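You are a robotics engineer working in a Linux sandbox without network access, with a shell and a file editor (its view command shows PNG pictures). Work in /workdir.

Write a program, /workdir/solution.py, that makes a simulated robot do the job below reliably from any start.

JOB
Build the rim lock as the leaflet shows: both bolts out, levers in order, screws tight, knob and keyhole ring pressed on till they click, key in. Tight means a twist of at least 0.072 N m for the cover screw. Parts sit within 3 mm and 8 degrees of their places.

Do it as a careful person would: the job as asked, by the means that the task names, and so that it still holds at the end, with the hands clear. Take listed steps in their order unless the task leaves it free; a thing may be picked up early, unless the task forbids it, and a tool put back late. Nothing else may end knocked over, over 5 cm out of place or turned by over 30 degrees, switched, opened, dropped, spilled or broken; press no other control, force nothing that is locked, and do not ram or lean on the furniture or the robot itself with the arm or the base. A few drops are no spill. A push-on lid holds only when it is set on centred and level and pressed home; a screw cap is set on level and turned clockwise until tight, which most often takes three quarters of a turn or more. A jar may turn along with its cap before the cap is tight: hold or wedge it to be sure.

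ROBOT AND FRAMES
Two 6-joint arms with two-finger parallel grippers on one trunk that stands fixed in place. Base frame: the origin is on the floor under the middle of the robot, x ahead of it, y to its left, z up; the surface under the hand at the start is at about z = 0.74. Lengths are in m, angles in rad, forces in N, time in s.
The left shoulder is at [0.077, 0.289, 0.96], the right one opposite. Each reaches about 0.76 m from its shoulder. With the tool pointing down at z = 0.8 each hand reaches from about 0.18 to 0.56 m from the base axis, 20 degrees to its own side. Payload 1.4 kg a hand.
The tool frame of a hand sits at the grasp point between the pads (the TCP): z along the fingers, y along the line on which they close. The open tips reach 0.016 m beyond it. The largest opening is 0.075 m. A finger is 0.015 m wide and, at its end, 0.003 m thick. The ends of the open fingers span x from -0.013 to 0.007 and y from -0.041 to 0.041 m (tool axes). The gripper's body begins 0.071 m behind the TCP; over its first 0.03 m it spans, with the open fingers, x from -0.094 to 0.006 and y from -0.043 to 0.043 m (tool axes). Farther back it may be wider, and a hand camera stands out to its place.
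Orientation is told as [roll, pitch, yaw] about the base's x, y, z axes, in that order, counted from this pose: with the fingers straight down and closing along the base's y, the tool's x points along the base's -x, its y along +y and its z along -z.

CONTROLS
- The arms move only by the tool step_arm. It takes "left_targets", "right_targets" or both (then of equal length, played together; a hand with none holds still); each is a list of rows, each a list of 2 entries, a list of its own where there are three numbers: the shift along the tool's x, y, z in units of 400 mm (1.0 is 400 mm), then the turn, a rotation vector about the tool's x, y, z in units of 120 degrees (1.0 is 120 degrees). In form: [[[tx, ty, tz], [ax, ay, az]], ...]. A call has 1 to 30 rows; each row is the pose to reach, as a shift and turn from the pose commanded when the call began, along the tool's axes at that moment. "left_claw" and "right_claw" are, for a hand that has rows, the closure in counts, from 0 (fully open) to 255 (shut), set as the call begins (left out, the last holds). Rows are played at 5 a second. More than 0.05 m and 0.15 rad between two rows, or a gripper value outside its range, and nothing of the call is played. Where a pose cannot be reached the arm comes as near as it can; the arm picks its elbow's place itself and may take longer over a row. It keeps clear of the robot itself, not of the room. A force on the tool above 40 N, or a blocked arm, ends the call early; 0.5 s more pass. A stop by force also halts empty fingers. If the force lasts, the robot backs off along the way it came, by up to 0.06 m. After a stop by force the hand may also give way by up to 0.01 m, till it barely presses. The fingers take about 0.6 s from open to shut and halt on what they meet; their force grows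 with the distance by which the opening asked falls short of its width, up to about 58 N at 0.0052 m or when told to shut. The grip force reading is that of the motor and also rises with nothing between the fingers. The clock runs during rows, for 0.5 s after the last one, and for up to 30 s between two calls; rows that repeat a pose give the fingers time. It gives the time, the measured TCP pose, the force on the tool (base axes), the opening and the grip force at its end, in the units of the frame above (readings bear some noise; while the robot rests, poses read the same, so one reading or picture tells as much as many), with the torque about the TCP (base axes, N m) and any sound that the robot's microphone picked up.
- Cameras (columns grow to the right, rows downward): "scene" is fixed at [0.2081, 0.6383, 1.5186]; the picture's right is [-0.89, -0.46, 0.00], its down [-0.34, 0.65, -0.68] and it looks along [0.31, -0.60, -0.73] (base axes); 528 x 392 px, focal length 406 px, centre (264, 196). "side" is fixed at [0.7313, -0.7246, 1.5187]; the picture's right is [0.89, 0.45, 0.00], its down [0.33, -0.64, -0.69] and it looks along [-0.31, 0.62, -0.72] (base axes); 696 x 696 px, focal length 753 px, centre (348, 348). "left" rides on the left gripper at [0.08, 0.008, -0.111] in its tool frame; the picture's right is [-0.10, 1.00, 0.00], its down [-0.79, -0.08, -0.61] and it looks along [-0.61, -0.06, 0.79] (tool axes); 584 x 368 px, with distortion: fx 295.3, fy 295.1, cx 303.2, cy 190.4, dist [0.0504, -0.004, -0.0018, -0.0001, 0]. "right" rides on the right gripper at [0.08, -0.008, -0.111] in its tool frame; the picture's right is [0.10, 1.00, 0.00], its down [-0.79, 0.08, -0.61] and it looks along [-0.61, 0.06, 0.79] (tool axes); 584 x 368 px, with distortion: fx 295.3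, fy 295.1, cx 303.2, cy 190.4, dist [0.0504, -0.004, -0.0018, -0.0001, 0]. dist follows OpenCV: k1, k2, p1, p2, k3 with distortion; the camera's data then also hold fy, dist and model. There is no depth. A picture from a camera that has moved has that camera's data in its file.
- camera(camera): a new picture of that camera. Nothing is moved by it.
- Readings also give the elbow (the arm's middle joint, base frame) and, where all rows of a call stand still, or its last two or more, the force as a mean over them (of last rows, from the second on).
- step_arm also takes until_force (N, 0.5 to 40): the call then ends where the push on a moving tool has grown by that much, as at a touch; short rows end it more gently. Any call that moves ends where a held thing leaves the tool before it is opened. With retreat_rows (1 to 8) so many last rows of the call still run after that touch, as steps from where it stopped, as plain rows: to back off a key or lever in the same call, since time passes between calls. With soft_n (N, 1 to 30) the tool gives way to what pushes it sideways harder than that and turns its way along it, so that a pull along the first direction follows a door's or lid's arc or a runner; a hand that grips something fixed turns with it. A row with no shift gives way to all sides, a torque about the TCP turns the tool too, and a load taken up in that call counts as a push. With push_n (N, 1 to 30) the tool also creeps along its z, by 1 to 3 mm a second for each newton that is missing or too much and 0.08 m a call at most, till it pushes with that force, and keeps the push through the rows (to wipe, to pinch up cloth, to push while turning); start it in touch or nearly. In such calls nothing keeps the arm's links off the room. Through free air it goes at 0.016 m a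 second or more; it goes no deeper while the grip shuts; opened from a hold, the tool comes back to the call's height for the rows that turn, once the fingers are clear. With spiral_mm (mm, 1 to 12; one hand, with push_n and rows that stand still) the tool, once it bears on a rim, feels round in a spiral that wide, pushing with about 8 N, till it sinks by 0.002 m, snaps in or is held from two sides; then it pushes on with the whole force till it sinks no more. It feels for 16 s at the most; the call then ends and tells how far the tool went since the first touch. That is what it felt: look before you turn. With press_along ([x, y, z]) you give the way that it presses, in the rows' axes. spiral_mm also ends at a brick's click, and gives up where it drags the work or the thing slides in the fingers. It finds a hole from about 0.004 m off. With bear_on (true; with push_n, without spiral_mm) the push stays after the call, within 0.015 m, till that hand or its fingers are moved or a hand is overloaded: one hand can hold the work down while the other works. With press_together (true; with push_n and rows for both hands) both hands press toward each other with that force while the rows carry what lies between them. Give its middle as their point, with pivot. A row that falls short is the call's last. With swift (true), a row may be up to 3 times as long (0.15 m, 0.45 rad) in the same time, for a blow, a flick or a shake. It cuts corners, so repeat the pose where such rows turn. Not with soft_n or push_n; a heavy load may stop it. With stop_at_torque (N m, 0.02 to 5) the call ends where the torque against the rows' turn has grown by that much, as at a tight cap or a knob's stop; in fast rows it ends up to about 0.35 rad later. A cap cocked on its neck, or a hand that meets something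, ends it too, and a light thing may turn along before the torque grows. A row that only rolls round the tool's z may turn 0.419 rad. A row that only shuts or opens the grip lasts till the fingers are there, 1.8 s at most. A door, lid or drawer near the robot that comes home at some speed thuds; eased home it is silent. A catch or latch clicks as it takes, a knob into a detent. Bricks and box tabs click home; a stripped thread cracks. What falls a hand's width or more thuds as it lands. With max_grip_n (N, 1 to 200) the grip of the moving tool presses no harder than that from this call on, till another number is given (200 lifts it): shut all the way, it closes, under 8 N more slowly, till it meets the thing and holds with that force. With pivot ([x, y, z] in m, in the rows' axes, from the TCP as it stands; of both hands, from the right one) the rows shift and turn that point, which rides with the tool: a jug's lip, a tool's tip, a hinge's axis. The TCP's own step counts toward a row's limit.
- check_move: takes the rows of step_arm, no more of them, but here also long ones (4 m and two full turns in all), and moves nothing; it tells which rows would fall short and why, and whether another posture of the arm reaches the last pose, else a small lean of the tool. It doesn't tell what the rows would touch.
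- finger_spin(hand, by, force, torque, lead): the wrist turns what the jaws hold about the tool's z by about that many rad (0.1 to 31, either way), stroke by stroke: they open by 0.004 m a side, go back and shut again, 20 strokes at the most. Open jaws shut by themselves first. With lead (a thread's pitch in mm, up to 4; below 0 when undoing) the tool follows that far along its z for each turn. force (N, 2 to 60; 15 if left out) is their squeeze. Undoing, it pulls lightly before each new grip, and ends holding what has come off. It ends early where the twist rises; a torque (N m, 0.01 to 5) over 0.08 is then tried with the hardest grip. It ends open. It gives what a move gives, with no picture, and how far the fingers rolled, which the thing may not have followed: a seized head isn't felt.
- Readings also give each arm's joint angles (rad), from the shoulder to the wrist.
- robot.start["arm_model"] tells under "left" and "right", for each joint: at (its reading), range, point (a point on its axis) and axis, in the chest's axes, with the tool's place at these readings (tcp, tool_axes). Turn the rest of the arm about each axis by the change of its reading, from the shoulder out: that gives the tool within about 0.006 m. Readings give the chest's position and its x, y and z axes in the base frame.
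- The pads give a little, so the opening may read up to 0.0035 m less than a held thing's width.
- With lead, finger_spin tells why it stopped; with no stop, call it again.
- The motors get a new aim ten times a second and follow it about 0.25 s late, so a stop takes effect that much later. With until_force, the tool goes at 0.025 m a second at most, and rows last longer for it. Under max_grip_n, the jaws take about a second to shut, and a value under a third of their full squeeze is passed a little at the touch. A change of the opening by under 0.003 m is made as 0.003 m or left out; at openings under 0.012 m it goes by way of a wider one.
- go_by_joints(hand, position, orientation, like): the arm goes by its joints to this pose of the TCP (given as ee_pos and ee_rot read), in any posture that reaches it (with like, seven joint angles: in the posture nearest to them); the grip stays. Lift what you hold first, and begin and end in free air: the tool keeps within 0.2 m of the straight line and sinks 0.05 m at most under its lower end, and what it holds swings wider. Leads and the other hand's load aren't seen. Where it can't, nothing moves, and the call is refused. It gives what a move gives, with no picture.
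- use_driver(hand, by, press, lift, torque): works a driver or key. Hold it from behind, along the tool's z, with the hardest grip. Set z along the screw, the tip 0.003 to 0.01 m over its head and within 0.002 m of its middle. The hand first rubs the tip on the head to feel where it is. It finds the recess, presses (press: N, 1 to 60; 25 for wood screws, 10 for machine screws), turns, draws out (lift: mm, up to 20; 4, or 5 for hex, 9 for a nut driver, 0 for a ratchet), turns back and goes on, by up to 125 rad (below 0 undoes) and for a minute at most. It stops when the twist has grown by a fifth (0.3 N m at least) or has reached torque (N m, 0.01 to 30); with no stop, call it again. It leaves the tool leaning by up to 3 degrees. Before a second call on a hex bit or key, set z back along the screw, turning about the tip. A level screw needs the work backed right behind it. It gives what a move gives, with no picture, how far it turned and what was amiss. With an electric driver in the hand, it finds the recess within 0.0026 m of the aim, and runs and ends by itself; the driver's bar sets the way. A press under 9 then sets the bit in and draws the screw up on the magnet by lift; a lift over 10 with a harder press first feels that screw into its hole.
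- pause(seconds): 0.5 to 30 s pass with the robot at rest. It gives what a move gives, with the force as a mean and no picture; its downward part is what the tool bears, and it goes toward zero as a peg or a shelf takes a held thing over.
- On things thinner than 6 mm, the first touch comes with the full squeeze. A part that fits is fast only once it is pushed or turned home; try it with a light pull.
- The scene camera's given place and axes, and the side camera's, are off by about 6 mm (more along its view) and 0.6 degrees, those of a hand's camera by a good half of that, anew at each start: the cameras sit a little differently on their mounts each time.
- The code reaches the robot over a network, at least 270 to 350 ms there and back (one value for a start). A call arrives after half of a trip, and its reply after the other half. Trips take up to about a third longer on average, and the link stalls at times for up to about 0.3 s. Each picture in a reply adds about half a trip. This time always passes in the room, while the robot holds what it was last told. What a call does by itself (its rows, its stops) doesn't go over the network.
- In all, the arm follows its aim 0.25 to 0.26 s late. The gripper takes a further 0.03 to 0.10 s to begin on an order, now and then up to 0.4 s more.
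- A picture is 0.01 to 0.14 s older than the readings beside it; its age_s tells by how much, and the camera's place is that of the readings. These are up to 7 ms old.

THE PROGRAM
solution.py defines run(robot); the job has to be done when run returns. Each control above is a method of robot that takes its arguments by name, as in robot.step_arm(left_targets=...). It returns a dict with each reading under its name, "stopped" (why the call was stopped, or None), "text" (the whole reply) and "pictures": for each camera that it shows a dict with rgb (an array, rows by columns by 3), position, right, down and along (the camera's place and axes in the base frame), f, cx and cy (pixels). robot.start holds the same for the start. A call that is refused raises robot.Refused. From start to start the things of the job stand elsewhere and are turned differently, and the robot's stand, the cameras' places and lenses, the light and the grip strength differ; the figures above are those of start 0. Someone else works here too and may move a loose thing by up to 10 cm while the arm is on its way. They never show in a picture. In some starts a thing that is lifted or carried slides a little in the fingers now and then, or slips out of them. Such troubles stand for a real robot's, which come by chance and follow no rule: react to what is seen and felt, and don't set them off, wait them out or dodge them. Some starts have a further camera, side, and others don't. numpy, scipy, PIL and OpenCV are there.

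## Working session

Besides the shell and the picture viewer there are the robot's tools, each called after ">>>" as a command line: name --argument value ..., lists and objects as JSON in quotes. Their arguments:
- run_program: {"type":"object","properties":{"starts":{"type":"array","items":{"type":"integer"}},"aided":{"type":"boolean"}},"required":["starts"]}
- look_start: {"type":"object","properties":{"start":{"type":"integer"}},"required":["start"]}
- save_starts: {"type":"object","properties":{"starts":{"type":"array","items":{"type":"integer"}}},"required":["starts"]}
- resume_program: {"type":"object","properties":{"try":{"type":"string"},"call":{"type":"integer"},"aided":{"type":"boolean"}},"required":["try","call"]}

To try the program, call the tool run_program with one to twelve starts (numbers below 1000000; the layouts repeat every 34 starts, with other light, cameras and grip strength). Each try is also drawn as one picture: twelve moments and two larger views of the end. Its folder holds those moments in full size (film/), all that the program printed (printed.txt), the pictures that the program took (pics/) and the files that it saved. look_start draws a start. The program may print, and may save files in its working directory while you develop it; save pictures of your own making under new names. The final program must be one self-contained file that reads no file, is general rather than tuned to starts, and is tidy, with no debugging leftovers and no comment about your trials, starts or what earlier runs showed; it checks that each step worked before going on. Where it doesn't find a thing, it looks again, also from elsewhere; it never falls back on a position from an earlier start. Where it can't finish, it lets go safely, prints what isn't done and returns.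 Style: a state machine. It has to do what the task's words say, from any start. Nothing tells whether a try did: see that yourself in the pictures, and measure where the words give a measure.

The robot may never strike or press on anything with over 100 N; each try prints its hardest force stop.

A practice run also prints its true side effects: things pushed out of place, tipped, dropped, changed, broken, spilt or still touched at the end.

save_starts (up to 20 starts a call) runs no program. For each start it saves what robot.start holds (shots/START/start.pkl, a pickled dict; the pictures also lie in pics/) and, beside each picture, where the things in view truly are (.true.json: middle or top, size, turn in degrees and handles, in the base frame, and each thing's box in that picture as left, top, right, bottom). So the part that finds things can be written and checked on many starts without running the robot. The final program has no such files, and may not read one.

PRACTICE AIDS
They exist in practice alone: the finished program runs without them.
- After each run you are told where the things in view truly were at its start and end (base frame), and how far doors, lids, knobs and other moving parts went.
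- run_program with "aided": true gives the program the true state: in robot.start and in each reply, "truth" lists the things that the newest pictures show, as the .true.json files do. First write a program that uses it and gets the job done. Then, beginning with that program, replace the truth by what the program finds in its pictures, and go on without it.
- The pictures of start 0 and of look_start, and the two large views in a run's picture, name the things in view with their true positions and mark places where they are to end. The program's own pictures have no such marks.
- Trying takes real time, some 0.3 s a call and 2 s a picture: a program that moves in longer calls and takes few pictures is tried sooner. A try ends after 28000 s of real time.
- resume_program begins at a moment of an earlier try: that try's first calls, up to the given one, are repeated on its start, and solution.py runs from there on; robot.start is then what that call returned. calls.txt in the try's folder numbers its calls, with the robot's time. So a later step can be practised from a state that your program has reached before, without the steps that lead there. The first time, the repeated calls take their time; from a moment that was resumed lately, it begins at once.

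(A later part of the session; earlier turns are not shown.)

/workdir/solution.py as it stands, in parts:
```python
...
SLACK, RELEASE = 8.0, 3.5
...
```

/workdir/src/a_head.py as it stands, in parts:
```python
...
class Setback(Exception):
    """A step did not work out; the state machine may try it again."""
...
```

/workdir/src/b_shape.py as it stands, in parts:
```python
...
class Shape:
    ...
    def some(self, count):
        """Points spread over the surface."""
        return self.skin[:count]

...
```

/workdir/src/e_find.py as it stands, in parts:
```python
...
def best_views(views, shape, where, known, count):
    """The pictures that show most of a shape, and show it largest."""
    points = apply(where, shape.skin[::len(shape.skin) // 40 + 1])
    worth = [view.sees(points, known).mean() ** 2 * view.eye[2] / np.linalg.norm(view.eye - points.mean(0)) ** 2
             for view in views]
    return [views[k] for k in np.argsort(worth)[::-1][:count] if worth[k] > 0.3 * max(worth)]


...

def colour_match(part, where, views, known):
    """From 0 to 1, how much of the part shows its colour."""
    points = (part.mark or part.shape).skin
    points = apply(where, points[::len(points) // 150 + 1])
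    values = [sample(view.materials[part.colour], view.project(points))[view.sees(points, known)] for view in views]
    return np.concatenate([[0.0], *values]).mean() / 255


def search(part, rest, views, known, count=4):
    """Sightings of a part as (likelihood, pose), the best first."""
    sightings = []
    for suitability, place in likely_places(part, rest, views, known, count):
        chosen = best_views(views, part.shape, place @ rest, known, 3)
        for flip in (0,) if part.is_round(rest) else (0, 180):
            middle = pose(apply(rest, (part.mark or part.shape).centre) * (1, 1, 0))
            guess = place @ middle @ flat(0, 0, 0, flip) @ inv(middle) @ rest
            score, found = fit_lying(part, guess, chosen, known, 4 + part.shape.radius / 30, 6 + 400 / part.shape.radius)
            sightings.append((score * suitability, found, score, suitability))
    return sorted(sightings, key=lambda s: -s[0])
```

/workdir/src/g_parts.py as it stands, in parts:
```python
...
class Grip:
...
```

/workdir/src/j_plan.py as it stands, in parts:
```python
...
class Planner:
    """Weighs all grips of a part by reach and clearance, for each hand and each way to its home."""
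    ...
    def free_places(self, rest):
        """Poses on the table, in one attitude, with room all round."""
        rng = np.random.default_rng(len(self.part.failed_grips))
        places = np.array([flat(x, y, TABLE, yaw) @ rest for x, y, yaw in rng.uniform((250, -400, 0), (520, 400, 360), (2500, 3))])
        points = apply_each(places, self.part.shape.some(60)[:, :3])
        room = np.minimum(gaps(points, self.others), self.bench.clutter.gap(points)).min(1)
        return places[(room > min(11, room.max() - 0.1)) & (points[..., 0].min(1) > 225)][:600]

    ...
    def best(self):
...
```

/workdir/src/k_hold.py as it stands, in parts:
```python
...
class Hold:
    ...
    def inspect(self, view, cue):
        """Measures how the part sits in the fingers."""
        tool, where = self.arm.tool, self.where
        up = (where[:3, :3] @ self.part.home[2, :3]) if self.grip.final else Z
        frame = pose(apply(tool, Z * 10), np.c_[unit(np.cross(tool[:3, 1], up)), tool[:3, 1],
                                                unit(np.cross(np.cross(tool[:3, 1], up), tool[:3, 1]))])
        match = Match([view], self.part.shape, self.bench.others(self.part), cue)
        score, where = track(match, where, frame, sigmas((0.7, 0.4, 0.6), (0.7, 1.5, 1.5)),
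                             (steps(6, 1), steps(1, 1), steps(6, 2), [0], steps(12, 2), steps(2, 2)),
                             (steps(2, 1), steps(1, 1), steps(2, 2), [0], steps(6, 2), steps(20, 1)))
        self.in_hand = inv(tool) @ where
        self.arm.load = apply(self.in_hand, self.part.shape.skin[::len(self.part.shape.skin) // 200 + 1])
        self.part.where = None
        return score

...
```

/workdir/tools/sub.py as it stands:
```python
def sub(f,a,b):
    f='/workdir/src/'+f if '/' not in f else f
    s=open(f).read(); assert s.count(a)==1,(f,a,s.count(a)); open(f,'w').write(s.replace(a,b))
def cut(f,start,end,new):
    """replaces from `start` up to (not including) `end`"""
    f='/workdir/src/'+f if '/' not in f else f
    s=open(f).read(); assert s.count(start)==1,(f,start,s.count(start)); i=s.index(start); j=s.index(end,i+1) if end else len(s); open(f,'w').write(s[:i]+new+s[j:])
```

```bash
cd /workdir && cat src/e_kin.py src/f_arm.py src/h_calib.py
```

```text
# ---------------------------------------------------------------- arm geometry

def spun(axis, angles):
    """Poses that turn about the x, y or z axis (0, 1 or 2) by an array of angles."""
    i, j = (axis + 1) % 3, (axis + 2) % 3
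    t = np.tile(np.eye(4), (*np.shape(angles), 1, 1))
    t[..., i, i] = t[..., j, j] = np.cos(angles)
    t[..., j, i] = np.sin(angles)
    t[..., i, j] = -t[..., j, i]
    return t


class Linkage:
    """Kinematics of one arm. At zero the upper arm stands, the forearm is level and the hand hangs."""
    AXES = (2, 1, 1, 1, 0, 2)
    STRETCHED = 0.2 - np.pi / 2

    def __init__(self, model, chest):
        moving = [0, 1, 3, 4, 5, 6]
        at, limits, axes, points = (np.array(model[k])[moving] for k in ("at", "range", "axis", "point"))
        points = (points + chest) * 1000
        tool = pose((np.array(model["tcp"]) + chest) * 1000, Rotation.from_matrix(model["tool_axes"]).as_matrix().T)
        wrist = points[4] + axes[4] * ((points[5] - points[4]) @ axes[4])
        self.base = np.r_[points[0, :2], points[1, 2]]
        self.lengths = np.linalg.norm(np.diff([self.base, *points[1:4], wrist], axis=0), axis=1)
        self.wrist = apply(inv(tool), wrist)
        offset, upper, fore, drop = self.lengths
        self.links = [pose(self.base), pose(X * offset), pose(Z * upper), pose(X * fore), pose(-Z * drop), pose()]
        self.flange = inv(pose(self.wrist, HAND_DOWN))
        start = self.joints(tool)
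        signs = np.sign([frame[:3, k] @ axis for frame, k, axis in zip(self.frames(start), self.AXES, axes)])
        self.limits = np.sort(start[:, None] + signs[:, None] * (limits - at[:, None]))

    def frames(self, joints):
        """The pose of each link, and last that of the tool."""
        frames = [np.eye(4)]
        for link, axis, angle in zip(self.links, self.AXES, np.moveaxis(joints, -1, 0)):
            frames.append(frames[-1] @ link @ spun(axis, angle))
        return frames[1:] + [frames[-1] @ self.flange]

    def tool(self, joints):
        return self.frames(joints)[-1]

    def joints(self, tool):
        """Joint angles for tool poses; NaN where the arm is too short."""
        offset, upper, fore, drop = self.lengths
        x, y, z = np.moveaxis(tool[..., :3, :3] @ self.wrist + tool[..., :3, 3] - self.base, -1, 0)
        yaw = np.arctan2(y, x)
        m = spun(2, -yaw)[..., :3, :3] @ tool[..., :3, :3] @ HAND_DOWN
        pitch = np.arctan2(m[..., 0, 2], m[..., 2, 2])
        out, up = np.hypot(x, y) - offset + drop * np.sin(pitch), z + drop * np.cos(pitch)
        span = np.hypot(out, up)
        with np.errstate(invalid="ignore"):
            shoulder = np.arctan2(out, up) - np.arccos((upper ** 2 + span ** 2 - fore ** 2) / (2 * upper * span))
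            elbow = np.arcsin((upper ** 2 + fore ** 2 - span ** 2) / (2 * upper * fore))
            side = -np.arcsin(m[..., 1, 2])
        return np.stack([yaw, shoulder, elbow, pitch - shoulder - elbow, side,
                         np.arctan2(m[..., 1, 0], m[..., 1, 1])], -1)

    def leeway(self, joints):
        """Degrees left to the nearest joint limit or to the stretched elbow."""
        room = np.minimum(joints - self.limits[:, 0], self.limits[:, 1] - joints)
        room[..., 2] = np.minimum(room[..., 2], (joints[..., 2] - self.STRETCHED) / 2)
        return np.degrees(np.nan_to_num(room.min(-1), nan=-1.0))

# ---------------------------------------------------------------- one arm

def hand_points(opening):
    """Points on the fingers, palm, wrist and camera, in the tool's frame."""
    points = []
    for z in (16, 14, 11, 8, 4, 0, -5, -11, -18, -26, -37, -50):
        back, front, inner, outer = (np.interp(-z, -FINGER[:, 0], column) for column in FINGER.T[1:])
        points += [(x, side * (opening / 2 + y), z) for x in np.linspace(back, front, 5 if z > 6 else 7)
                   for y in (inner, outer) for side in (1, -1)]
    points += itertools.product(np.linspace(-94, 9, 6), np.linspace(-48, 48, 6), [-55])
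    points += itertools.product((-94, -44, 9), (-48, 48), (-80, -105))
    points += itertools.product((-85, -44, -5), (-38, 38), (-140, -200))
    points += itertools.product((40, 74, 102), (-20, 20), (-104, -132))
    return np.array(points)


def hand_shapes(opening):
    return [(FINGERS[side], pose((0, side * opening / 2, 0))) for side in (1, -1)] + [(PALM, pose())]


def platform_gap(points):
    """How far points stay from the platform that the arms stand on."""
    return np.maximum(points[..., 0] - 160, points[..., 2] - 860)


def glide(start, end, stride=30.0):
    """Evenly spaced poses on the straight way from start to end."""
    shift, swing = end[:3, 3] - start[:3, 3], rotvec(end[:3, :3] @ start[:3, :3].T)
    count = int(max(np.linalg.norm(shift) / stride, np.linalg.norm(swing) / 0.1)) + 1
    return [nudged(start, np.r_[shift, swing] * k / count, start[:3, 3]) for k in range(1, count + 1)]


def camera_pose(picture):
    axes = np.array([picture["right"], picture["down"], picture["along"]]).T
    return pose(np.array(picture["position"]) * 1000, Rotation.from_matrix(axes).as_matrix())


class Arm:
    """Moves one hand in true coordinates and takes its pictures.

    The motors' readings are off by a constant angle and a little sag at each joint, and the
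    camera and the shoulder sit a little off their mounts. `errors` holds all that once it has
    been measured. The first joint also has some play, which is kept track of as it turns.
    """
    SAFE_HEIGHT, HEADROOM = TABLE + 125, 22
    LAG = np.array([2.2, 4.3, 1.5, 1.0, 3.7, 3.3]) / 1000
    ERROR_DOUBT = np.r_[np.radians([2.0] * 6), 5e-5, 8e-5, 2e-4, 2e-4, sigmas(1.2, 0.4), sigmas(5, 0.7)]
    PLAY = 0.0015
    ATTITUDES = [turn(Z, yaw) @ turn(Y, -tilt) @ turn(X, lean) @ HAND_DOWN
                 for yaw in range(-165, 180, 15) for tilt in (-20, -10, 0, 10, 20, 30) for lean in (-15, 0, 15)]

    def __init__(self, robot, side):
        self.robot, self.side = robot, side
        self.sign = 1 if side == "left" else -1
        self.linkage = Linkage(robot.start["arm_model"][side], np.array(robot.start["chest position"]))
        self.swing, self.play_taken = 0.0, 0.0
        self.take(robot.start)
        self.aim, self.aim_known = self.reading, False
        self.mount = inv(self.reading) @ camera_pose(robot.start["pictures"][side])
        self.errors = np.zeros(len(self.ERROR_DOUBT))
        self.lag, self.load, self.droop = np.zeros(6), np.zeros((0, 3)), np.zeros(6)
        self.roof = lambda points: self.SAFE_HEIGHT - self.HEADROOM

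    def take(self, reply):
        """Keeps the readings of a reply."""
        orientation = Rotation.from_euler("xyz", reply[f"{self.side}_ee_rot"]).as_matrix() @ HAND_DOWN
        reading = pose(np.array(reply[f"{self.side}_ee_pos"]) * 1000, orientation)
        swing = self.linkage.joints(reading)[0]
        self.swing, self.play_taken = swing, np.clip(self.play_taken + self.swing - swing, -self.PLAY, self.PLAY)
        self.reading = nudged(reading, np.r_[0, 0, 0, Z * self.play_taken], self.linkage.base)
        self.opening = reply[f"{self.side}_opening"] * 1000
        self.reply = reply

    # ---- readings and true poses

    def camera(self, reading, errors):
        joints = self.linkage.joints(reading)
        frames = self.linkage.frames(joints)
        weight = apply(reading, (-44, 0, -110))
        levers = [np.cross(f[:3, k], f[:3, 3] - weight)[2] for f, k in zip(frames[1:5], Linkage.AXES[1:5])]
        joints += errors[:6] + np.r_[0, errors[6:10] * levers, 0]
        camera = self.linkage.tool(joints) @ self.mount @ pose(errors[10:13], rot(errors[13:16]))
        return nudged(camera, errors[16:], self.linkage.base)

    def true_pose(self, reading):
        return self.camera(reading, self.errors) @ inv(self.mount)

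    @property
    def tool(self):
        return self.true_pose(self.reading)

    def rough_joints(self, tools):
        shoulder = nudged(pose(), self.errors[16:], self.linkage.base)
        mount = self.mount @ pose(self.errors[10:13], rot(self.errors[13:16]))
        return self.linkage.joints(inv(shoulder) @ tools @ self.mount @ inv(mount)) - self.errors[:6]

    def leeway(self, tools):
        return self.linkage.leeway(self.rough_joints(tools))

    def reading_for(self, tool):
        if self.leeway(tool) < -3:
            raise Setback(f"a pose is out of the {self.side} arm's reach")
        reading = self.linkage.tool(self.rough_joints(tool))
        return reading @ inv(self.true_pose(reading)) @ tool

    # ---- moves

    def play(self, aims, **options):
        """Commands a row of poses, given as the motors read them."""
        for first in range(0, len(aims), 30):
            chunk = aims[first:first + 30]
            steps = [inv(self.aim) @ aim for aim in chunk]
            rows = [[list(s[:3, 3] / 400), list(np.degrees(rotvec(s[:3, :3])) / 120)] for s in steps]
            self.take(self.robot.step_arm(**{f"{self.side}_targets": rows}, **options))
            for turned in np.nan_to_num(np.diff(self.linkage.joints(np.array([self.aim, *chunk])), axis=0)):
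                self.lag = np.clip(self.lag + turned, -self.LAG, self.LAG)
            self.aim = chunk[-1]
            if self.reply["stopped"] or "out of reach" in self.reply["text"]:
                self.aim, self.aim_known = self.reading, False
                raise Setback(self.reply["stopped"] or f"the {self.side} hand fell short of a pose")

    def move(self, target, stride=15.0):
        """Goes straight to a pose, aiming past it by as much as friction and the load hold back."""
        joints = self.linkage.joints(self.reading_for(target))
        joints += np.nan_to_num(self.LAG * np.tanh((joints - self.linkage.joints(self.reading)) / 0.004)) + self.droop
        self.play(glide(self.aim, self.linkage.tool(joints), stride))

    def nudge(self, twist, point):
        """Shifts the aim, and turns it about a point of the tool."""
        self.play(glide(self.aim, nudged(self.aim, twist, apply(self.aim, point)), 5.0))

    def settle(self, target, within=1.0, point=(0, 0, 0)):
        """Goes to a pose and corrects the aim, but never by much, until a point of the tool lies that near its place."""
        self.move(target)
        corrected = np.zeros(6)
        for _ in range(6):
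            miss = twist_between(self.tool, target, point)
            step = miss * (0.8, 0.8, 0.8, 0.5, 0.5, 0.5)
            corrected += step
            if np.linalg.norm(miss[:3] * (1, 1, 0.6)) < within and np.linalg.norm(miss[3:]) < 0.01:
                break
            if np.linalg.norm(corrected[:3]) > 9:
                break
            self.nudge(step, point)
        if np.linalg.norm(twist_between(self.tool, target, point)[:3]) > 5:
            raise Setback(f"something is in the way of the {self.side} hand")

    def plumb(self):
        """The true upward direction as the motors read it here."""
        return np.linalg.solve((np.array([self.true_pose(shifted(self.reading, axis))[:3, 3] for axis in (X, Y, Z)])
                                - self.tool[:3, 3]).T, Z)

    def hop(self, shift, height):
        """Rises, and comes down a little aside. It always swings in the same way, which makes the friction repeat."""
        up, landing = self.plumb(), shifted(self.aim, shift)
        aside = turn(Z, np.degrees(self.swing) + 60) @ X * 4
        self.play([shifted(self.aim, up * height), shifted(landing, up * height + aside),
                   *glide(shifted(landing, up * (height + 2)), landing, 3.0)])

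    def strain(self, point):
        """How far the aim lies beyond where a point of the tool has got to."""
        return apply(self.aim, point) - apply(self.reading, point)

    def outline(self, joints):
        """Where the points of the hand and of its load truly are at some joint angles."""
        return apply(self.true_pose(self.linkage.tool(joints)), np.vstack([hand_points(self.opening), self.load]))

    def lifted(self, joints, rise):
        """Joint angles with the tool that much higher. Near its limits the arm draws in and the wrist gives way."""
        inward = -turn(Z, np.degrees(joints[0])) @ X
        options = self.linkage.joints(np.array([shifted(self.linkage.tool(joints), Z * rise + inward * by)
                                                for by in np.linspace(0, rise, 8)]))
        bent = np.nan_to_num(options[:, 2], nan=-np.pi) > min(joints[2], self.linkage.STRETCHED + 0.06) - 1e-6
        chosen = options[bent.argmax()] if bent.any() else joints
        return np.clip(chosen, self.linkage.limits[:, 0] + 0.02, self.linkage.limits[:, 1] - 0.02)

    def route(self, start, end, level):
        """Joint angles for the way up, across and down, with the hand and its load crossing above a level."""
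        def climb(joints):
            rise = max(0.0, level - self.outline(joints)[:, 2].min())
            return [self.lifted(joints, by) for by in np.linspace(0, rise, int(rise / 20) + 2)]
        up, down = climb(start), climb(end)
        across = np.linspace(up[-1], down[-1], int(np.abs(down[-1] - up[-1]).max() / 0.09) + 2)
        return up, [climb(joints)[-1] for joints in across], down[::-1]

    def travel(self, target):
        """Goes to a pose in free air, no higher than it takes to clear what lies beneath the way."""
        start, end = self.linkage.joints(self.reading), self.linkage.joints(self.reading_for(target))
        points = np.vstack([self.outline(joints) for joints in self.route(start, end, self.SAFE_HEIGHT)[1]])
        spare = (points[:, 2] - self.roof(points)).min() - self.HEADROOM
        up, across, down = self.route(start, end, self.SAFE_HEIGHT - max(spare, 0))
        if not self.aim_known:
            self.follow(self.linkage.tool(np.array(up)))
            self.regain_aim()
            up = up[-1:]
        self.follow(self.linkage.tool(np.array([*up[1:], *across, *down]) + self.droop))
        if len(self.load):
            self.weigh()

    def weigh(self):
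        """Measures, in free air, by how much the load pulls the joints down."""
        behind = np.nan_to_num(self.linkage.joints(self.aim) - self.linkage.joints(self.reading) - self.lag)
        self.droop = behind - np.clip(behind, -self.LAG, self.LAG)

    def unload(self):
        self.load, self.droop = np.zeros((0, 3)), np.zeros(6)

    def follow(self, poses):
        self.play([aim for a, b in zip([self.aim, *poses], poses) for aim in glide(a, b, 40.0)])

    def regain_aim(self):
        """Commands an absolute pose, so that the relative rows count from a known one."""
        angles = Rotation.from_matrix(self.aim[:3, :3] @ HAND_DOWN).as_euler("xyz")
        self.take(self.robot.go_by_joints(hand=self.side, position=list(self.aim[:3, 3] / 1000),
                                          orientation=list(angles)))
        self.aim_known = True

    def set_opening(self, width, force=200):
        claw = int(np.clip(round(255 * (1 - width / 75)), 0, 255))
        self.play([self.aim] * 4, max_grip_n=force, **{f"{self.side}_claw": claw})

    def park(self):
        rest = pose((230, self.sign * 400, 960), turn(Z, self.sign * 20) @ HAND_DOWN)
        if np.linalg.norm((self.tool - rest)[:3, 3]) > 40:
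            self.travel(rest)

    # ---- pictures

    def place(self, view):
        """Sets the camera's pose and the hand's shapes of a picture by the present calibration."""
        view.camera = self.camera(view.reading, self.errors)
        view.hand = [(shape, inv(self.mount) @ where) for shape, where in view.shapes]

    def look(self):
        self.take(self.robot.pause(seconds=0.5))
        view = View(self.robot.camera(camera=self.side)["pictures"][self.side])
        view.arm, view.reading, view.shapes = self, self.reading, hand_shapes(self.opening)
        self.place(view)
        return view

    def find_eye(self, pictures):
        """Measures where the camera sits on the hand, from pictures of the open fingers."""
        hand = pose(Z * 2 * TABLE)
        match = Match([View(picture, hand @ self.mount) for picture in pictures], OPEN_JAWS)
        sight = pose(hand[:3, 3], self.mount[:3, :3])
        jaws = match.search(hand, sight, steps(12, 0.7), steps(12, 0.7), steps(9, 3), [0], [0], [0])
        self.mount = inv(match.refine(jaws, hand, sigmas(4, 0.4))) @ hand @ self.mount

    def vantages(self, spot, distance, headroom=70):
        """Reachable poses from which the camera has a spot in plain sight, and how slantwise it sees it."""
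        sight = self.mount[:3, :3] @ unit(np.array([0, -0.27, 1]))
        tools = np.array([pose(spot - r @ (self.mount[:3, 3] + sight * distance), r) for r in self.ATTITUDES])
        points = apply_each(tools, hand_points(WIDEST))
        out, up = points[..., 0], points[..., 2] - TABLE
        clear = ((up > headroom) & (out < LEAFLET_FOOT + LEAFLET_SLOPE * up) & (platform_gap(points) > 25)).all(1)
        tools = tools[clear & (self.leeway(tools) > 5)]
        return tools, np.degrees(np.arccos(-tools[:, 2, :3] @ sight))

    def effort(self, tools):
        """Degrees by which the busiest joint has to turn to get to each pose."""
        return np.degrees(np.abs(self.rough_joints(tools) - self.linkage.joints(self.reading)).max(-1))

    def look_at(self, spot, distance):
        tools, slant = self.vantages(spot, distance)
        if not len(tools):
            raise Setback(f"the {self.side} camera cannot be brought to a place")
        self.travel(tools[np.argmin(np.maximum(slant, 22) + 0.25 * self.effort(tools))])
        return self.look()


# ---------------------------------------------------------------- calibration against the things on the bench

class Sighting:
    """A thing's pose relative to the camera, as one picture has it."""
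    UNMODELLED = sigmas(0.4, 0.4)

    def __init__(self, match, thing, found):
        self.view, self.thing, self.score = match.views[0], thing, match.score(found)
        self.seen = inv(self.view.camera) @ found
        by_size = np.r_[(apply(found, thing.shape.centre) - self.view.eye) * 0.5 / thing.shape.radius, 0, 0, 0]
        self.weight = np.linalg.inv(2 * match.covariance + np.diag(self.UNMODELLED ** 2) + np.outer(by_size, by_size))

    def miss(self, errors):
        camera = self.view.arm.camera(self.view.reading, errors)
        return twist_between(self.thing.where, camera @ self.seen, self.thing.shape.centre)


def first_sighting(case, view):
    """Sights the case from a camera whose own pose is known only roughly."""
    fits = []
    for _, place in likely_places(case, pose(), [view], [], 1):
        middle = apply(place, CASE.centre)
        along, distance = unit(middle - view.eye), np.linalg.norm(middle - view.eye)
        across = unit(np.cross(along, view.camera[:3, 1]))
        frame = pose(middle, np.c_[across, np.cross(along, across), along])
        for flip in (0, 180):
            match = Match([view], CASE)
            found = match.search(place @ flat(0, 0, 0, flip), frame, steps(10, 2), steps(10, 2),
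                                 steps(0.081, 0.02) * distance, steps(4, 4), steps(4, 4), steps(4, 2))
            found = match.refine(match.refine(found, frame, sigmas(15, 4)), frame, sigmas(15, 4))
            fits.append(Sighting(match, case, found))
    fits.sort(key=lambda fit: -fit.score)
    return fits[0] if fits and fits[0].score > max(0.28, 1.12 * fits[1].score) else None


def next_sighting(thing, view, others):
    """Sights a thing whose place is known to some millimetres."""
    if view.sees(apply(thing.where, thing.shape.skin[::len(thing.shape.skin) // 40 + 1]), others).mean() < 0.5:
        return None
    match, frame = Match([view], thing.shape, others, thing.cue), pose(apply(thing.where, thing.shape.centre))
    found = match.search(thing.where, frame, steps(7, 1), steps(7, 1), steps(4, 2), [0], [0], steps(1, 1))
    sighting = Sighting(match, thing, match.refine(found, frame, sigmas(6, 1.5)))
    return sighting if sighting.score > 0.33 else None


def adjust(arms, sightings):
    """Sets the arms' errors and the things' poses so that all sightings agree."""
    things = list(dict.fromkeys(s.thing for s in sightings))
    doubts = [Arm.ERROR_DOUBT] * len(arms) + [thing.looseness * (10, 10, 1, 1, 1, 1) for thing in things]
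    doubt = np.concatenate(doubts)
    slots = dict(zip([*arms, *things], np.split(np.arange(len(doubt)), np.cumsum([len(d) for d in doubts]))))
    state = np.concatenate([*[arm.errors for arm in arms], np.zeros(6 * len(things))])
    for thing in things:
        thing.where = thing.at_rest(thing.where)
    for tolerance in (1e4, 100, 20, 8, 8):
        normal, pull = np.diag(doubt ** -2.0), -state / doubt ** 2
        for s in sightings:
            errors, rows = s.view.arm.errors, np.zeros((6, len(doubt)))
            miss = s.miss(errors)
            rows[:, slots[s.thing]] = -np.eye(6)
            for slot, step in zip(slots[s.view.arm], np.diag(Arm.ERROR_DOUBT / 100)):
                rows[:, slot] = (s.miss(errors + step) - miss) / step.sum()
            weight = s.weight / (1 + miss @ s.weight @ miss / tolerance)
            normal += rows.T @ weight @ rows
            pull -= rows.T @ weight @ miss
        step = np.linalg.solve(normal, pull)
        state += step
        for arm in arms:
            arm.errors = state[slots[arm]].copy()
        for thing in things:
            thing.where = nudged(thing.where, step[slots[thing]], apply(thing.where, thing.shape.centre))


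def varied_vantages(arm, spot, count):
    """Poses that look at a spot from postures as unlike one another as can be, in a short round."""
    tools, slants = map(np.concatenate, zip(*[arm.vantages(spot, d) for d in (230, 290, 360, 430)]))
    tools = tools[slants <= max(45, np.median(slants))]
    joints = arm.rough_joints(tools) * (2, 1.5, 1.5, 1, 1.5, 0.6)
    chosen = [np.argmin(arm.effort(tools))]
    while len(chosen) < count:
        chosen.append(np.linalg.norm(joints[:, None] - joints[chosen], axis=2).min(1).argmax())
    return tools[sorted(chosen, key=lambda k: joints[k, 5])]
```

```bash
cd /workdir && cat src/i_bench.py dev/wrap.py tools/mk.py tools/snap.py tools/plans.py tools/sub.py tools/layouts.py tools/ev.py tools/dry.py
```

```text
# ---------------------------------------------------------------- what is known of the bench

class Bench:
    """The things on the bench, where they are, and the pictures that tell so."""
    ROUNDS = (((260, 350), (260, 50), (460, 50), (650, 70), (670, 350), (470, 350)),
              ((250, 470), (230, 190), (380, 200), (560, 200), (730, 210), (590, 470), (400, 480)))

    def __init__(self, arms):
        self.arms = arms
        self.case, self.rack, self.stand = fixtures()
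        self.parts = [*works(), *trim()]
        self.named = {part.name: part for part in self.parts}
        self.views = []
        self.vacated = []
        self.rounds = 0
        self.clutter = None
        for arm in arms:
            arm.roof = self.roof

    def others(self, *things):
        return [(other.shape, other.where) for other in (self.case, self.rack, self.stand, *self.parts)
                if other.where is not None and other not in things]

    def roof(self, points):
        """The height of whatever stands on the bench beneath or beside each point."""
        if self.clutter is None:
            return Arm.SAFE_HEIGHT - Arm.HEADROOM
        heights = self.clutter.roof(points)
        for shape, where in self.others():
            corners = apply(where, np.vstack(shape.corners))
            near = ((points > corners.min(0) - 20) & (points < corners.max(0) + 20))[:, :2].all(1)
            heights[near] = np.maximum(heights[near], corners[:, 2].max())
        return heights

    def use(self, arm):
        """Gets the other arm out of the way of this one."""
        for other in self.arms:
            if other is not arm:
                other.park()
        return arm

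    # ---- surveying

    def look_round(self):
        """Takes pictures of the whole bench, each time from other places than the time before."""
        views = []
        for arm in self.arms:
            self.use(arm).set_opening(WIDEST)
            views += [arm.look_at(np.array([x, arm.sign * y, TABLE]), 340) for x, y in self.ROUNDS[self.rounds % 2]]
        self.rounds += 1
        return views

    def calibrate(self, sightings):
        adjust(self.arms, sightings)
        for view in self.views:
            view.arm.place(view)

    def settle_case(self, sightings):
        """Calibrates on the largest group of sightings of the case that agree."""
        poses = [sighting.view.camera @ sighting.seen for sighting in sightings]
        agree = np.array([[np.linalg.norm((a - b)[:3, 3]) < 50 and angle_between(a, b) < 15 for b in poses] for a in poses])
        best = np.argmax(agree @ [sighting.score for sighting in sightings])
        self.case.where = poses[best]
        self.calibrate(list(itertools.compress(sightings, agree[best])))

    def survey(self):
        """Finds the case, measures the arms against it, and then finds everything else."""
        self.views += self.look_round()
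        for arm in self.arms:
            own = [view for view in self.views if view.arm is arm]
            arm.find_eye([view.picture for view in own[:4]])
            for view in own:
                arm.place(view)
        sightings = list(filter(None, (first_sighting(self.case, view) for view in self.views)))
        if not sightings:
            raise Setback("the lock case was not found")
        self.settle_case(sightings)
        for arm in self.arms[::-1]:
            for tool in varied_vantages(self.use(arm), self.case.middle, 6):
                arm.travel(tool)
                self.views.append(arm.look())
                sightings += filter(None, [first_sighting(self.case, self.views[-1])])
        self.settle_case(sightings)
        plain = [part for part in self.parts if part.colour != "steel"]
        things = [self.rack, self.stand, *sorted(plain, key=lambda part: -part.shape.radius)]
        for _ in range(2):
            for thing in things:
                self.locate(thing, self.views)
            self.calibrate([sighting for thing in (self.case, *things) if thing.where is not None
                            for view in self.views if (sighting := next_sighting(thing, view, self.others(thing)))])
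        for part in sorted(set(self.parts) - set(plain), key=lambda part: (-part.shape.radius, part.name)):
            self.locate(part, self.views)
        self.clutter = Clutter(self.views, self.others())

    def locate(self, thing, views, ghosts=()):
        """Looks for a thing in some pictures, and tells whether it was found."""
        if thing.shape is SPINDLE and self.stand.where is not None:
            thing.where = shifted(self.stand.where, Z * 4)
            return True
        for rest in thing.rests:
            bottom = TABLE + apply(rest, np.vstack(thing.shape.corners))[:, 2].min()
            known = [(shape, where) for shape, where in [*self.others(thing), *ghosts]
                     if shape is not RACK or bottom < TABLE + 10]
            for likelihood, where, *_ in search(thing, rest, views, known, 5 if thing.cue == "tint" else 2):
                middle = apply(where, thing.shape.centre)
                if likelihood > 0.08 and all(np.linalg.norm(middle - d) > 12 for d in getattr(thing, "dismissed", ())):
                    thing.where = where
                    return True
        thing.where = None
        return False

    def sight_lock(self, view, part, where):
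        """The case's pose as a close picture has it, with a part at `where` in the foreground."""
        cover = self.named["cover"]
        anchor, place = (cover, cover.home) if cover.fitted else (self.case, pose())
        match = Match([view], anchor.shape, [*self.others(anchor, part), (part.shape, where)])
        _, found = track(match, anchor.where, pose(anchor.middle), sigmas((1.5, 1.5, 0.6), (0.3, 0.3, 0.7)),
                         (steps(6, 1), steps(6, 1), [0], [0], [0], steps(2, 1)))
        return found @ inv(place)


class Clutter:
    """Where the table bears something that is none of the known things."""
    HEIGHT = 28

    def __init__(self, views, known):
        chart = Chart(views, TABLE + 3, known)
        taken = ndimage.binary_opening(chart.of("table") < -0.5, np.ones((4, 4)))
        broad = ndimage.binary_opening(taken & (chart.cells[..., 0] > LEAFLET_FOOT - 30), np.ones((20, 40)))
        self.low = chart.low
        self.to_any, to_broad, within = (ndimage.distance_transform_edt(m) * Chart.CELL for m in (~taken, ~broad, broad))
        self.to_broad = to_broad - within if broad.any() else np.full(broad.shape, 999.0)

    def _at(self, distances, points):
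        cells = np.clip(np.rint((points[..., :2] - self.low) / Chart.CELL), 0, np.array(distances.shape) - 1)
        return distances[tuple(np.moveaxis(cells.astype(int), -1, 0))]

    def gap(self, points):
        return np.maximum(self._at(self.to_any, points), points[..., 2] - TABLE - self.HEIGHT)

    def roof(self, points):
        tall = np.where(points[..., 0] > LEAFLET_FOOT + 80, 100, self.HEIGHT + 10)
        return TABLE + np.where(self._at(self.to_any, points) < 20, tall, 10)

    def leaflet_gap(self, points):
        """How far points stay in front of the broad things that lean at the back of the bench."""
        return self._at(self.to_broad, points) + LEAFLET_SLOPE * (points[..., 2] - TABLE)


# ================================================================ development wrapper
import zlib, pickle, time, io, os, traceback
VERBOSE = True
class Tap:
    def __init__(s, robot, calls=0): s.r, s.start, s.calls, s.t, s.last = robot, robot.start, calls, 0.0, None
    def __getattr__(s, name):
        def call(**kw):
            out = getattr(s.r, name)(**kw); s.calls += 1; s.t = out.get('time', s.t); s.last = out
            odd = [l for l in out.get('text', '').split('\n') if l and not l.startswith(('left_', 'right_', 'chest', 'time', 'left joints allow', 'right joints allow'))]
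            if odd and name != 'camera': say('   <%s %s> %s' % (name, {k: v for k, v in kw.items() if 'targets' not in k and k != 'press_along'}, ' | '.join(odd)[:500]), {k: out[k] for k in out if 'sound' in k})
            return out
        return call
_LOG = open('log.txt', 'w'); _EV = open('events.pkl', 'wb'); _TAP = [None]; _JOB = [None]; _N = [0]
def say(*a):
    t = _TAP[0]; print('%4d %6.1f' % (t.calls, t.t), *a, file=_LOG, flush=True)
def f1(v): return '[' + ' '.join('%.1f' % x for x in v) + ']'
def tw(t): return f1(t[:3]) + f1(np.degrees(t[3:]))
def _name(shape): return next((k for k, v in globals().items() if v is shape), None)
def _vid(v):
    if not hasattr(v, 'vid'):
        v.vid = _N[0]; _N[0] += 1
        pickle.dump(('view', v.vid, dict(v.picture, rgb=cv2.imencode('.png', v.rgb)[1]), v.camera, v.arm.side, v.arm.opening, v.arm.mount, v.reading), _EV); _EV.flush()
    return v.vid
def _fit(kind, views, shape, others, guess, found, score):
    ids = [_vid(v) for v in views]
    pickle.dump(('fit', kind, ids, _name(shape), [(_name(s), w) for s, w in others], guess, found, score, _TAP[0].calls), _EV); _EV.flush()
    say('   %s v%s %s score %.2f moved %s' % (kind, ids, _name(shape), score, tw(twist_between(guess, found, shape.centre))))
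_track = track
def track(match, guess, *a):
    s, f = _track(match, guess, *a); _fit('track', match.views, match.shape, match.others, guess, f, s); return s, f
_fl = fit_lying
def fit_lying(part, guess, views, known, *a):
    s, f = _fl(part, guess, views, known, *a)
    if _JOB[0].part is not None and len(views) == 1: _fit('lying', views, part.shape, known, guess, f, s)
    return s, f
_nudge = Arm.nudge
def nudge(self, twist, point):
    a = apply(self.tool, point); _nudge(self, twist, point); h = _JOB[0].hold; extra = ''
    if h is not None and h.arm is self:
        extra = 'off home ' + tw(twist_between(_JOB[0].bench.case.where @ h.part.home, h.where, h.part.tip))
    if VERBOSE: say('      nudge', f1(twist[:3]), 'went', f1(apply(self.tool, point) - a), 'strain', f1(self.strain(point)), extra)
Arm.nudge = nudge
_hop = Arm.hop
def hop(self, shift, height):
    _hop(self, shift, height); h = _JOB[0].hold; g = getattr(h, 'goal', None)
    say('      hop', f1(shift), 'at', f1(h.offset(g)) if g is not None else '')
Arm.hop = hop
_sink, _feel = Hold.sink, Hold.feel_in
def sink(self, goal, *a):
    c, o = _TAP[0].calls, self.offset(goal); r = _sink(self, goal, *a); say('     sink from', f1(o), 'to', f1(self.offset(goal)), 'in', _TAP[0].calls - c, r); return r
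def feel_in(self, goal, *a):
    self.goal = goal; c = _TAP[0].calls; r = _feel(self, goal, *a); say('    FEEL', self.part.name, r, 'calls', _TAP[0].calls - c, tw(twist_between(goal, self.where, self.part.tip))); self.goal = None; return r
Hold.sink, Hold.feel_in = sink, feel_in
_settle = Arm.settle
def settle(self, target, within=1.0, point=(0, 0, 0), *a):
    c = _TAP[0].calls; _settle(self, target, within, point, *a); say('    settled in', _TAP[0].calls - c, tw(twist_between(target, self.tool, point)))
Arm.settle = settle
_travel = Arm.travel
def travel(self, target):
    t = _TAP[0].t; _travel(self, target); say('    travel %s %.1f s' % (self.side, _TAP[0].t - t), tw(twist_between(target, self.tool, (0, 0, 0))), 'droop', f1(self.droop * 1000) if self.droop.any() else '')
Arm.travel = travel
_so = Arm.set_opening
def set_opening(self, width, *a):
    t = self.tool; _so(self, width, *a); say('    opening %s %.1f -> %.1f' % (self.side, width, self.opening), 'tool went', f1((self.tool - t)[:3, 3]))
Arm.set_opening = set_opening
KEEP = ('where', 'fitted', 'dismissed', 'failed_grips')
def snapshot(job, state):
    b = job.bench; things = [b.case, b.rack, b.stand, *b.parts]
    d = dict(start=dict(_TAP[0].start), state=state.__name__, part=job.part and job.part.name, calls=_TAP[0].calls,
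             arms=[{k: v for k, v in vars(a).items() if k not in ('robot', 'linkage', 'reply', 'roof')} for a in b.arms],
             things={t.name: {k: getattr(t, k) for k in KEEP if hasattr(t, k)} for t in things},
             bench={k: v for k, v in vars(b).items() if k in ('rounds',)}, clutter=b.clutter and vars(b.clutter))
    if d['clutter']: d['clutter'] = {k: v if k == 'low' else np.clip(v, -127, 127).astype(np.int8) for k, v in d['clutter'].items()}
    d['start']['pictures'] = {k: dict(p, rgb=None) for k, p in d['start']['pictures'].items()}
    grip = lambda g: g and vars(g); side = lambda a: a and b.arms.index(a)
    if job.plan: p = job.plan; d['plan'] = (p.cost, side(p.arm), grip(p.grip), p.stop, side(p.taker), grip(p.taker_grip))
    if job.hold: h = job.hold; d['hold'] = (side(h.arm), grip(h.grip), {k: v for k, v in vars(h).items() if k not in ('bench', 'arm', 'part', 'grip')})
    os.makedirs('snap', exist_ok=True); pickle.dump(d, open('snap/%d.pkl' % d['calls'], 'wb'))
def restore(d, tap):
    tap.start, tap.calls = d['start'], d['calls']; job = Job(tap); b = job.bench
    for a, v in zip(b.arms, d['arms']): vars(a).update(v)
    for t in [b.case, b.rack, b.stand, *b.parts]: vars(t).update(d['things'][t.name])
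    vars(b).update(d['bench'])
    if d['clutter']: b.clutter = Clutter.__new__(Clutter); vars(b.clutter).update(d['clutter'])
    job.part = d['part'] and b.named[d['part']]
    grip = lambda g: g and Grip(**g); arm = lambda k: None if k is None else b.arms[k]
    if 'plan' in d: p = d['plan']; job.plan = Plan(p[0], arm(p[1]), grip(p[2]), p[3], arm(p[4]), grip(p[5]))
    if 'hold' in d:
        h = job.hold = Hold.__new__(Hold); h.bench, h.arm, h.part, h.grip = b, arm(d['hold'][0]), job.part, grip(d['hold'][1]); vars(h).update(d['hold'][2])
    return job, getattr(job, d['state'])
def run(robot):
    tap = _TAP[0] = Tap(robot); t0 = time.time()
    if RESUME: job, state = restore(pickle.loads(zlib.decompress(RESUME)), tap)
    else: job = Job(tap); state = job.survey
    _JOB[0] = job
    if START_STATE: state = getattr(job, START_STATE)
    while state:
        snapshot(job, state); name = state.__name__
        if STOP(job, name): break
        say('==', name, job.part and job.part.name, '(real %.0f s, cpu %.0f s)' % (time.time() - t0, time.process_time()))
        try:
            state = job.step(state) if hasattr(job, 'step') else state()
        except Exception as e:
            say(traceback.format_exc()); print('EXC', name, job.part and job.part.name, repr(e)); break
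        if name == 'choose' and job.plan:
            p = job.plan; tilt = lambda T: '%.0f°' % np.degrees(np.arccos(-T[2, 2]))
            say('   plan', p.arm.side, 'cost %.1f' % p.cost, 'width', p.grip.width, 'at', f1(job.part.middle), 'tilt', tilt(job.part.where @ p.grip.tool), 'handover' if p.taker else 'relay to ' + f1(p.stop[:3, 3]) if p.stop is not None else 'direct')
    print('calls', tap.calls, 'sim %.0f' % tap.t, 'real %.0f' % (time.time() - t0), 'fitted', sum(p.fitted for p in job.bench.parts))
#!/usr/bin/env python3
"""mk.py [--resume RUN CALL] [--stop EXPR] [--state NAME] [--extra FILE]: builds the dev solution.py"""
import argparse,glob
p=argparse.ArgumentParser(); p.add_argument('--resume',nargs=2); p.add_argument('--stop',default='False'); p.add_argument('--state'); p.add_argument('--extra'); a=p.parse_args()
s=''.join(open(f).read() for f in sorted(glob.glob('/workdir/src/*.py')))
s=s.replace('\ndef run(robot):','\ndef final_run(robot):')+open('/workdir/dev/wrap.py').read()
s+='RESUME = %r\n'%(__import__('zlib').compress(open('/workdir/runs/%s/snap/%s.pkl'%tuple(a.resume),'rb').read()) if a.resume else None)
s+='START_STATE = %r\nSTOP = lambda job, state: %s\n'%(a.state,a.stop)
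if a.extra: s+=open(a.extra).read()
compile(s,'solution.py','exec'); open('/workdir/solution.py','w').write(s); print(len(s))
from layouts import *
def load_snap(run,call):
    d=pickle.load(open(f'/workdir/runs/{run}/snap/{call}.pkl','rb')); r=R(); r.start=d['start']; job=Job(r); b=job.bench
    for a,v in zip(b.arms,d['arms']): vars(a).update(v)
    for t in [b.case,b.rack,b.stand,*b.parts]: vars(t).update(d['things'][t.name])
    if d['clutter']: b.clutter=Clutter.__new__(Clutter); vars(b.clutter).update(d['clutter'])
    job.d=d; return job
def why(B,p):
    P=Planner(B,p)
    for arm in B.arms:
        T=p.where@P.tools; rise=45*way_in(T); ok=np.isfinite(P.own); n0=ok.sum(); l0=arm.leeway(T); l1=arm.leeway(moved(T,rise))
        ok0=ok&(l0>2); ok&=np.isfinite(P.reach_costs(arm,T,rise)); pts=hand_at(T,P.widths+SLACK)
        ok2=ok&((pts[...,2]-MARGIN).min(1)>TABLE-.5); ok3=ok2&(B.clutter.leaflet_gap(pts)>MARGIN).all(1)&(platform_gap(pts)>25).all(1); c=P.pick_costs(arm,p.where)
        print(' ',p.name,p.middle.round(),arm.side,'own',n0,'reach',ok0.sum(),ok.sum(),'table',ok2.sum(),'leaflet',ok3.sum(),'free',np.isfinite(c).sum(),'home',np.isfinite(P.home[arm]).sum(),'best leeway %.1f'%np.where(np.isfinite(P.own),l0,-9).max())
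import sys; sys.path.insert(0,'/workdir/tools')
from snap import *
for n in map(int,sys.argv[1:]):
    B=layout(n); out=[]; t0=time.time()
    for p in B.parts:
        if p.where is not None:
            try:
                pl=Planner(B,p).best(); kind='H' if pl.taker else 'R' if pl.stop is not None else ''
                out.append('%s:%s%s%.0f'%(p.name[:3],pl.arm.side[0],kind,pl.cost))
            except Setback as e: out.append(p.name[:3]+':XXX'); why(B,p)
        p.where=B.case.where@p.home
    print(n,' '.join(out),'%.0fs'%(time.time()-t0),flush=True)
def sub(f,a,b):
    f='/workdir/src/'+f if '/' not in f else f
    s=open(f).read(); assert s.count(a)==1,(f,a,s.count(a)); open(f,'w').write(s.replace(a,b))
def cut(f,start,end,new):
    """replaces from `start` up to (not including) `end`"""
    f='/workdir/src/'+f if '/' not in f else f
    s=open(f).read(); assert s.count(start)==1,(f,start,s.count(start)); i=s.index(start); j=s.index(end,i+1) if end else len(s); open(f,'w').write(s[:i]+new+s[j:])
from offline import *
CASES=pickle.load(open('/workdir/dev/cases.pkl','rb')); CASES[23]=(520,-95,90); CASES[29]=(450,-140,90)
LEAF=pickle.load(open('/workdir/dev/leaflets.pkl','rb'))
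def fake_clutter(n):
    c=Clutter.__new__(Clutter); b=LEAF[n].copy(); b[:,:150]&=False; b[:,-150:]&=False; b=ndimage.binary_dilation(b,iterations=3); c.low=np.array([150.,-600.])
    c.to_broad=(ndimage.distance_transform_edt(~b)-ndimage.distance_transform_edt(b))*2; b[:25]=True; c.to_any=ndimage.distance_transform_edt(~b)*2
    return c
def layout(n):
    r=R(); r.start=pickle.load(open(f'/workdir/shots/{n}/start.pkl','rb')); B=Bench([Arm(r,s) for s in('right','left')]); B.clutter=fake_clutter(n)
    rng=np.random.default_rng(n); T=truth(n); used=[]
    lev=[t for t in T if 'lever' in t['name']]; yaw=lev[0]['yaw']+180
    B.case.where=flat(*CASES[n][:2],TABLE,CASES[n][2])
    for p in B.parts:
        ts=[t for t in T if t['name']==NAMES.get(p.name,p.name.replace(' lever',' lock lever')) and t not in used]
        if not ts: continue
        t=ts[0]; used.append(t); y=t['yaw']+{'follower':90}.get(p.name,180)
        if p.name in('key','first screw','second screw'): y=rng.uniform(0,360)
        W=flat(0,0,TABLE,y)@p.rests[0]; d=np.array(t['centre'])*1000-apply(W,p.shape.centre)
        p.where=shifted(W,d*(1,1,p.name in('cover','spindle')))
    B.rack.where=shifted(B.named['blue lever'].where,-14*Z); B.stand.where=shifted(B.named['spindle'].where,-4*Z)
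    return B
def att(T): 
    z=T[:3,2]; return '%2.0f°'%np.degrees(np.arccos(-z[2]))
from lib import *
class FakeArm: pass
def events(run):
    f=open(glob.glob(f'/workdir/runs/{run}*/events.pkl')[0] if not os.path.exists(f'/workdir/runs/{run}/events.pkl') else f'/workdir/runs/{run}/events.pkl','rb'); V={}; F=[]
    while True:
        try: e=pickle.load(f)
        except Exception: break
        if e[0]=='view':
            _,k,p,cam,side,op,mount,reading=e; p['rgb']=cv2.imdecode(p['rgb'],1); v=View(p,cam); v.hand=[(s,inv(mount)@w) for s,w in hand_shapes(op)]
            v.side,v.opening,v.mount,v.reading,v.vid=side,op,mount,reading,k; v.tool=cam@inv(mount); V[k]=v
        else:
            _,kind,ids,sh,others,guess,found,score,call=e; G=globals(); o=R(); o.kind,o.views,o.name,o.shape,o.guess,o.found,o.score,o.call=kind,[V[i] for i in ids],sh,G.get(sh),guess,found,score,call
            o.others=[(G[s],w) for s,w in others if s]; F.append(o)
    return V,F
class R: pass
def show(run,picks,size=520,cols=3,guess=False):
    """picks: list of 'vid' or 'vid:SHAPE' (crop round that shape); all fits of the view are drawn"""
    V,F=events(run); ims=[]; labels=[]
    for p in picks:
        vid,*rest=str(p).split(':'); v=V[int(vid)]; fs=[f for f in F if v in f.views]
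        items=[(f.shape,f.guess if guess else f.found) for f in fs]; box=None; pad=12
        if rest and rest[0]=='all': box=[(0,0),(583,367)]
        elif rest and rest[0][0].isdigit(): b=list(map(int,rest[0].split(','))); box=[b[:2],b[2:]]; pad=0
        elif rest:
            f=next(f for f in fs if f.name==rest[0]); box=v.project(apply(f.found,f.shape.skin)); box=np.clip(box,0,[583,367]); pad=22
        U=[v.project(apply(T,v.visible_edges(f.shape,T,f.others)[0])) for f,(S,T) in zip(fs,items)]
        B=np.vstack(U) if box is None else np.array(box); 
        if not len(B): B=np.array([(0,0),(583,367)])
        a=np.clip(B.min(0)-pad,0,[570,355]).astype(int); b=np.maximum(B.max(0)+pad,a+10).astype(int)
        im=v.rgb[a[1]:b[1],a[0]:b[0]]; im=(255*np.clip(im/max(np.percentile(im,97),1),0,1)**.7).astype(np.uint8); z=size/max(im.shape[:2])
        im=cv2.resize(im,None,fx=z,fy=z,interpolation=cv2.INTER_CUBIC)
        for A,c in zip(U,[(255,0,0),(0,255,0),(0,255,255),(255,0,255),(255,255,0)]*3):
            for u in ((A-a+.5)*z-.5).round().astype(int):
                if 0<=u[0]<im.shape[1] and 0<=u[1]<im.shape[0]: im[u[1],u[0]]=c
        ims.append(im); labels.append('v%s '%vid+' '.join('%s %.2f'%(f.name[:5],f.score) for f in fs))
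    mont(ims,cols,labels=labels)
if __name__=='__main__':
    a=sys.argv[2:]; kw={k:int(v) for k,v in (x.split('=') for x in a if '=' in x)}
    show(sys.argv[1],[x for x in a if '=' not in x],**kw)
"""A kinematic stand-in for the robot, to catch coding slips in the moves."""
from snap import *
class Dry:
    def __init__(s,arms): s.arms={a.side:a for a in arms}; s.P={a.side:a.aim.copy() for a in arms}; s.op={a.side:a.opening/1000 for a in arms}; s.trace=[]
    def reply(s):
        r=dict(stopped=None,text='')
        for k,T in s.P.items(): r[k+'_ee_pos']=T[:3,3]/1000; r[k+'_ee_rot']=Rotation.from_matrix(T[:3,:3]@HAND_DOWN).as_euler('xyz'); r[k+'_opening']=s.op[k]
        return r
    def step_arm(s,**kw):
        for k in s.P:
            if k+'_targets' in kw:
                T0=s.P[k]; assert len(kw[k+'_targets'])<=30
                for t,a in kw[k+'_targets']:
                    T=T0@pose(np.array(t)*400,rot(np.radians(np.array(a)*120))); assert np.linalg.norm((T-s.P[k])[:3,3])<50 and angle_between(T,s.P[k])<8.6; s.P[k]=T; s.trace.append(T)
            if k+'_claw' in kw: s.op[k]=.075*(1-kw[k+'_claw']/255)
        return s.reply()
    def go_by_joints(s,**kw): return s.reply()
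def dry(B):
    r=Dry(B.arms)
    for a in B.arms: a.robot=r
    return r
```

```bash
cd /workdir && export OMP_NUM_THREADS=1 && git init -q 2>/dev/null; cat > .gitignore <<'E'
runs
shots
pics
start0
*.pkl
__pycache__
E
python3 - <<'E'
import sys; sys.path.insert(0,'/workdir/tools')
from sub import *
sub('e_find.py','shape.skin[::len(shape.skin) // 40 + 1]','shape.some(40)')
cut('e_find.py','def colour_match','def search(','')
sub('e_find.py','(score * suitability, found, score, suitability)','(score * suitability, found)')
sub('h_calib.py','thing.shape.skin[::len(thing.shape.skin) // 40 + 1]','thing.shape.some(40)')
sub('k_hold.py','self.part.shape.skin[::len(self.part.shape.skin) // 200 + 1]','self.part.shape.some(200)')
sub('j_plan.py','some(60)[:, :3]','some(60)')
sub('i_bench.py','for likelihood, where, *_ in','for likelihood, where in')
sub('i_bench.py','getattr(thing, "dismissed", ())','thing.dismissed')
s=open('/workdir/src/l_job.py').read().replace('SLACK','grip.slack'); open('/workdir/src/l_job.py','w').write(s)
sub('/workdir/tools/snap.py','P.widths+SLACK','P.widths+P.slacks')
sub('/workdir/tools/snap.py','45*way_in','30*way_in')
sub('/workdir/tools/plans.py',"pl=Planner(B,p).best();","pl=Planner(B,p).best()\n                if not np.isfinite(pl.cost): raise Setback()\n               ")
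sub('/workdir/dev/wrap.py',"grip = lambda g: g and Grip(**g)","grip = lambda g: g and Grip(**{'slack': 8.0, **g})")
sub('/workdir/dev/wrap.py',"KEEP = ('where', 'fitted',","KEEP = ('where', 'tumbled', 'fitted',")
E
git add -A >/dev/null; git commit -qm "state" ; timeout 550 python3 tools/plans.py 19 0 23 21
```

```text
19 dea:r1 red:r1 yel:r1 gre:r2 blu:r1 whi:r1 lat:r3 fol:r1 spr:r1 cov:r1 fir:r2 sec:l3 spi:r2 ros:r2 kno:l4 key:lH7 4s
0 dea:r2 red:r2 yel:r1 gre:l4 blu:r2 whi:r1 lat:r3 fol:r1 spr:r1 cov:r1 fir:l4 sec:l5 spi:l3 ros:l5 kno:l3 key:lH7 5s
  rose [770. 309. 744.] right own 2448 reach 0 0 table 0 leaflet 0 free 0 home 720 best leeway -57.3
  rose [770. 309. 744.] left own 2448 reach 36 36 table 0 leaflet 0 free 0 home 144 best leeway 19.6
23 dea:r2 red:l4 yel:r2 gre:l4 blu:r3 whi:r2 lat:r4 fol:r1 spr:r2 cov:r1 fir:lR7 sec:lR7 spi:l3 ros:XXX kno:l3 key:lH7 7s
  knob [749.  62. 764.] right own 7008 reach 0 0 table 0 leaflet 0 free 0 home 816 best leeway -57.3
  knob [749.  62. 764.] left own 7008 reach 48 48 table 0 leaflet 0 free 0 home 144 best leeway 14.8
21 dea:r1 red:r1 yel:r1 gre:r2 blu:r1 whi:r1 lat:r3 fol:r1 spr:r1 cov:r2 fir:l5 spi:r2 ros:r4 key:r1 kno:XXX key:lH8 7sbash: git: command not found
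bash: git: command not found
```

```bash
cd /workdir && export OMP_NUM_THREADS=1 && ls runs runs/018_start19 runs/018_start19/snap && tail -5 runs/018_start19/calls.txt && python3 tools/mk.py --resume 018_start19 476
```

```text
runs:
003_start0
004_start0
005_start0
006_start0
007_start0
008_start0
009_start0
010_start1
011_start9
012_start0
012_start12
012_start15
012_start22
013_start0
013_start2
013_start3
013_start4
014_start2
015_start4
016_start0
016_start16
016_start19
016_start7
017_start19
018_start19

runs/018_start19:
calls.txt
events.pkl
film
film.png
log.txt
pics
printed.txt
snap
solution.py

runs/018_start19/snap:
404.pkl
421.pkl
436.pkl
438.pkl
461.pkl
474.pkl
476.pkl
489 855.0 s step_arm
490 856.0 s step_arm
491 857.0 s step_arm
492 858.0 s step_arm
493 859.9 s step_arm
201317
```

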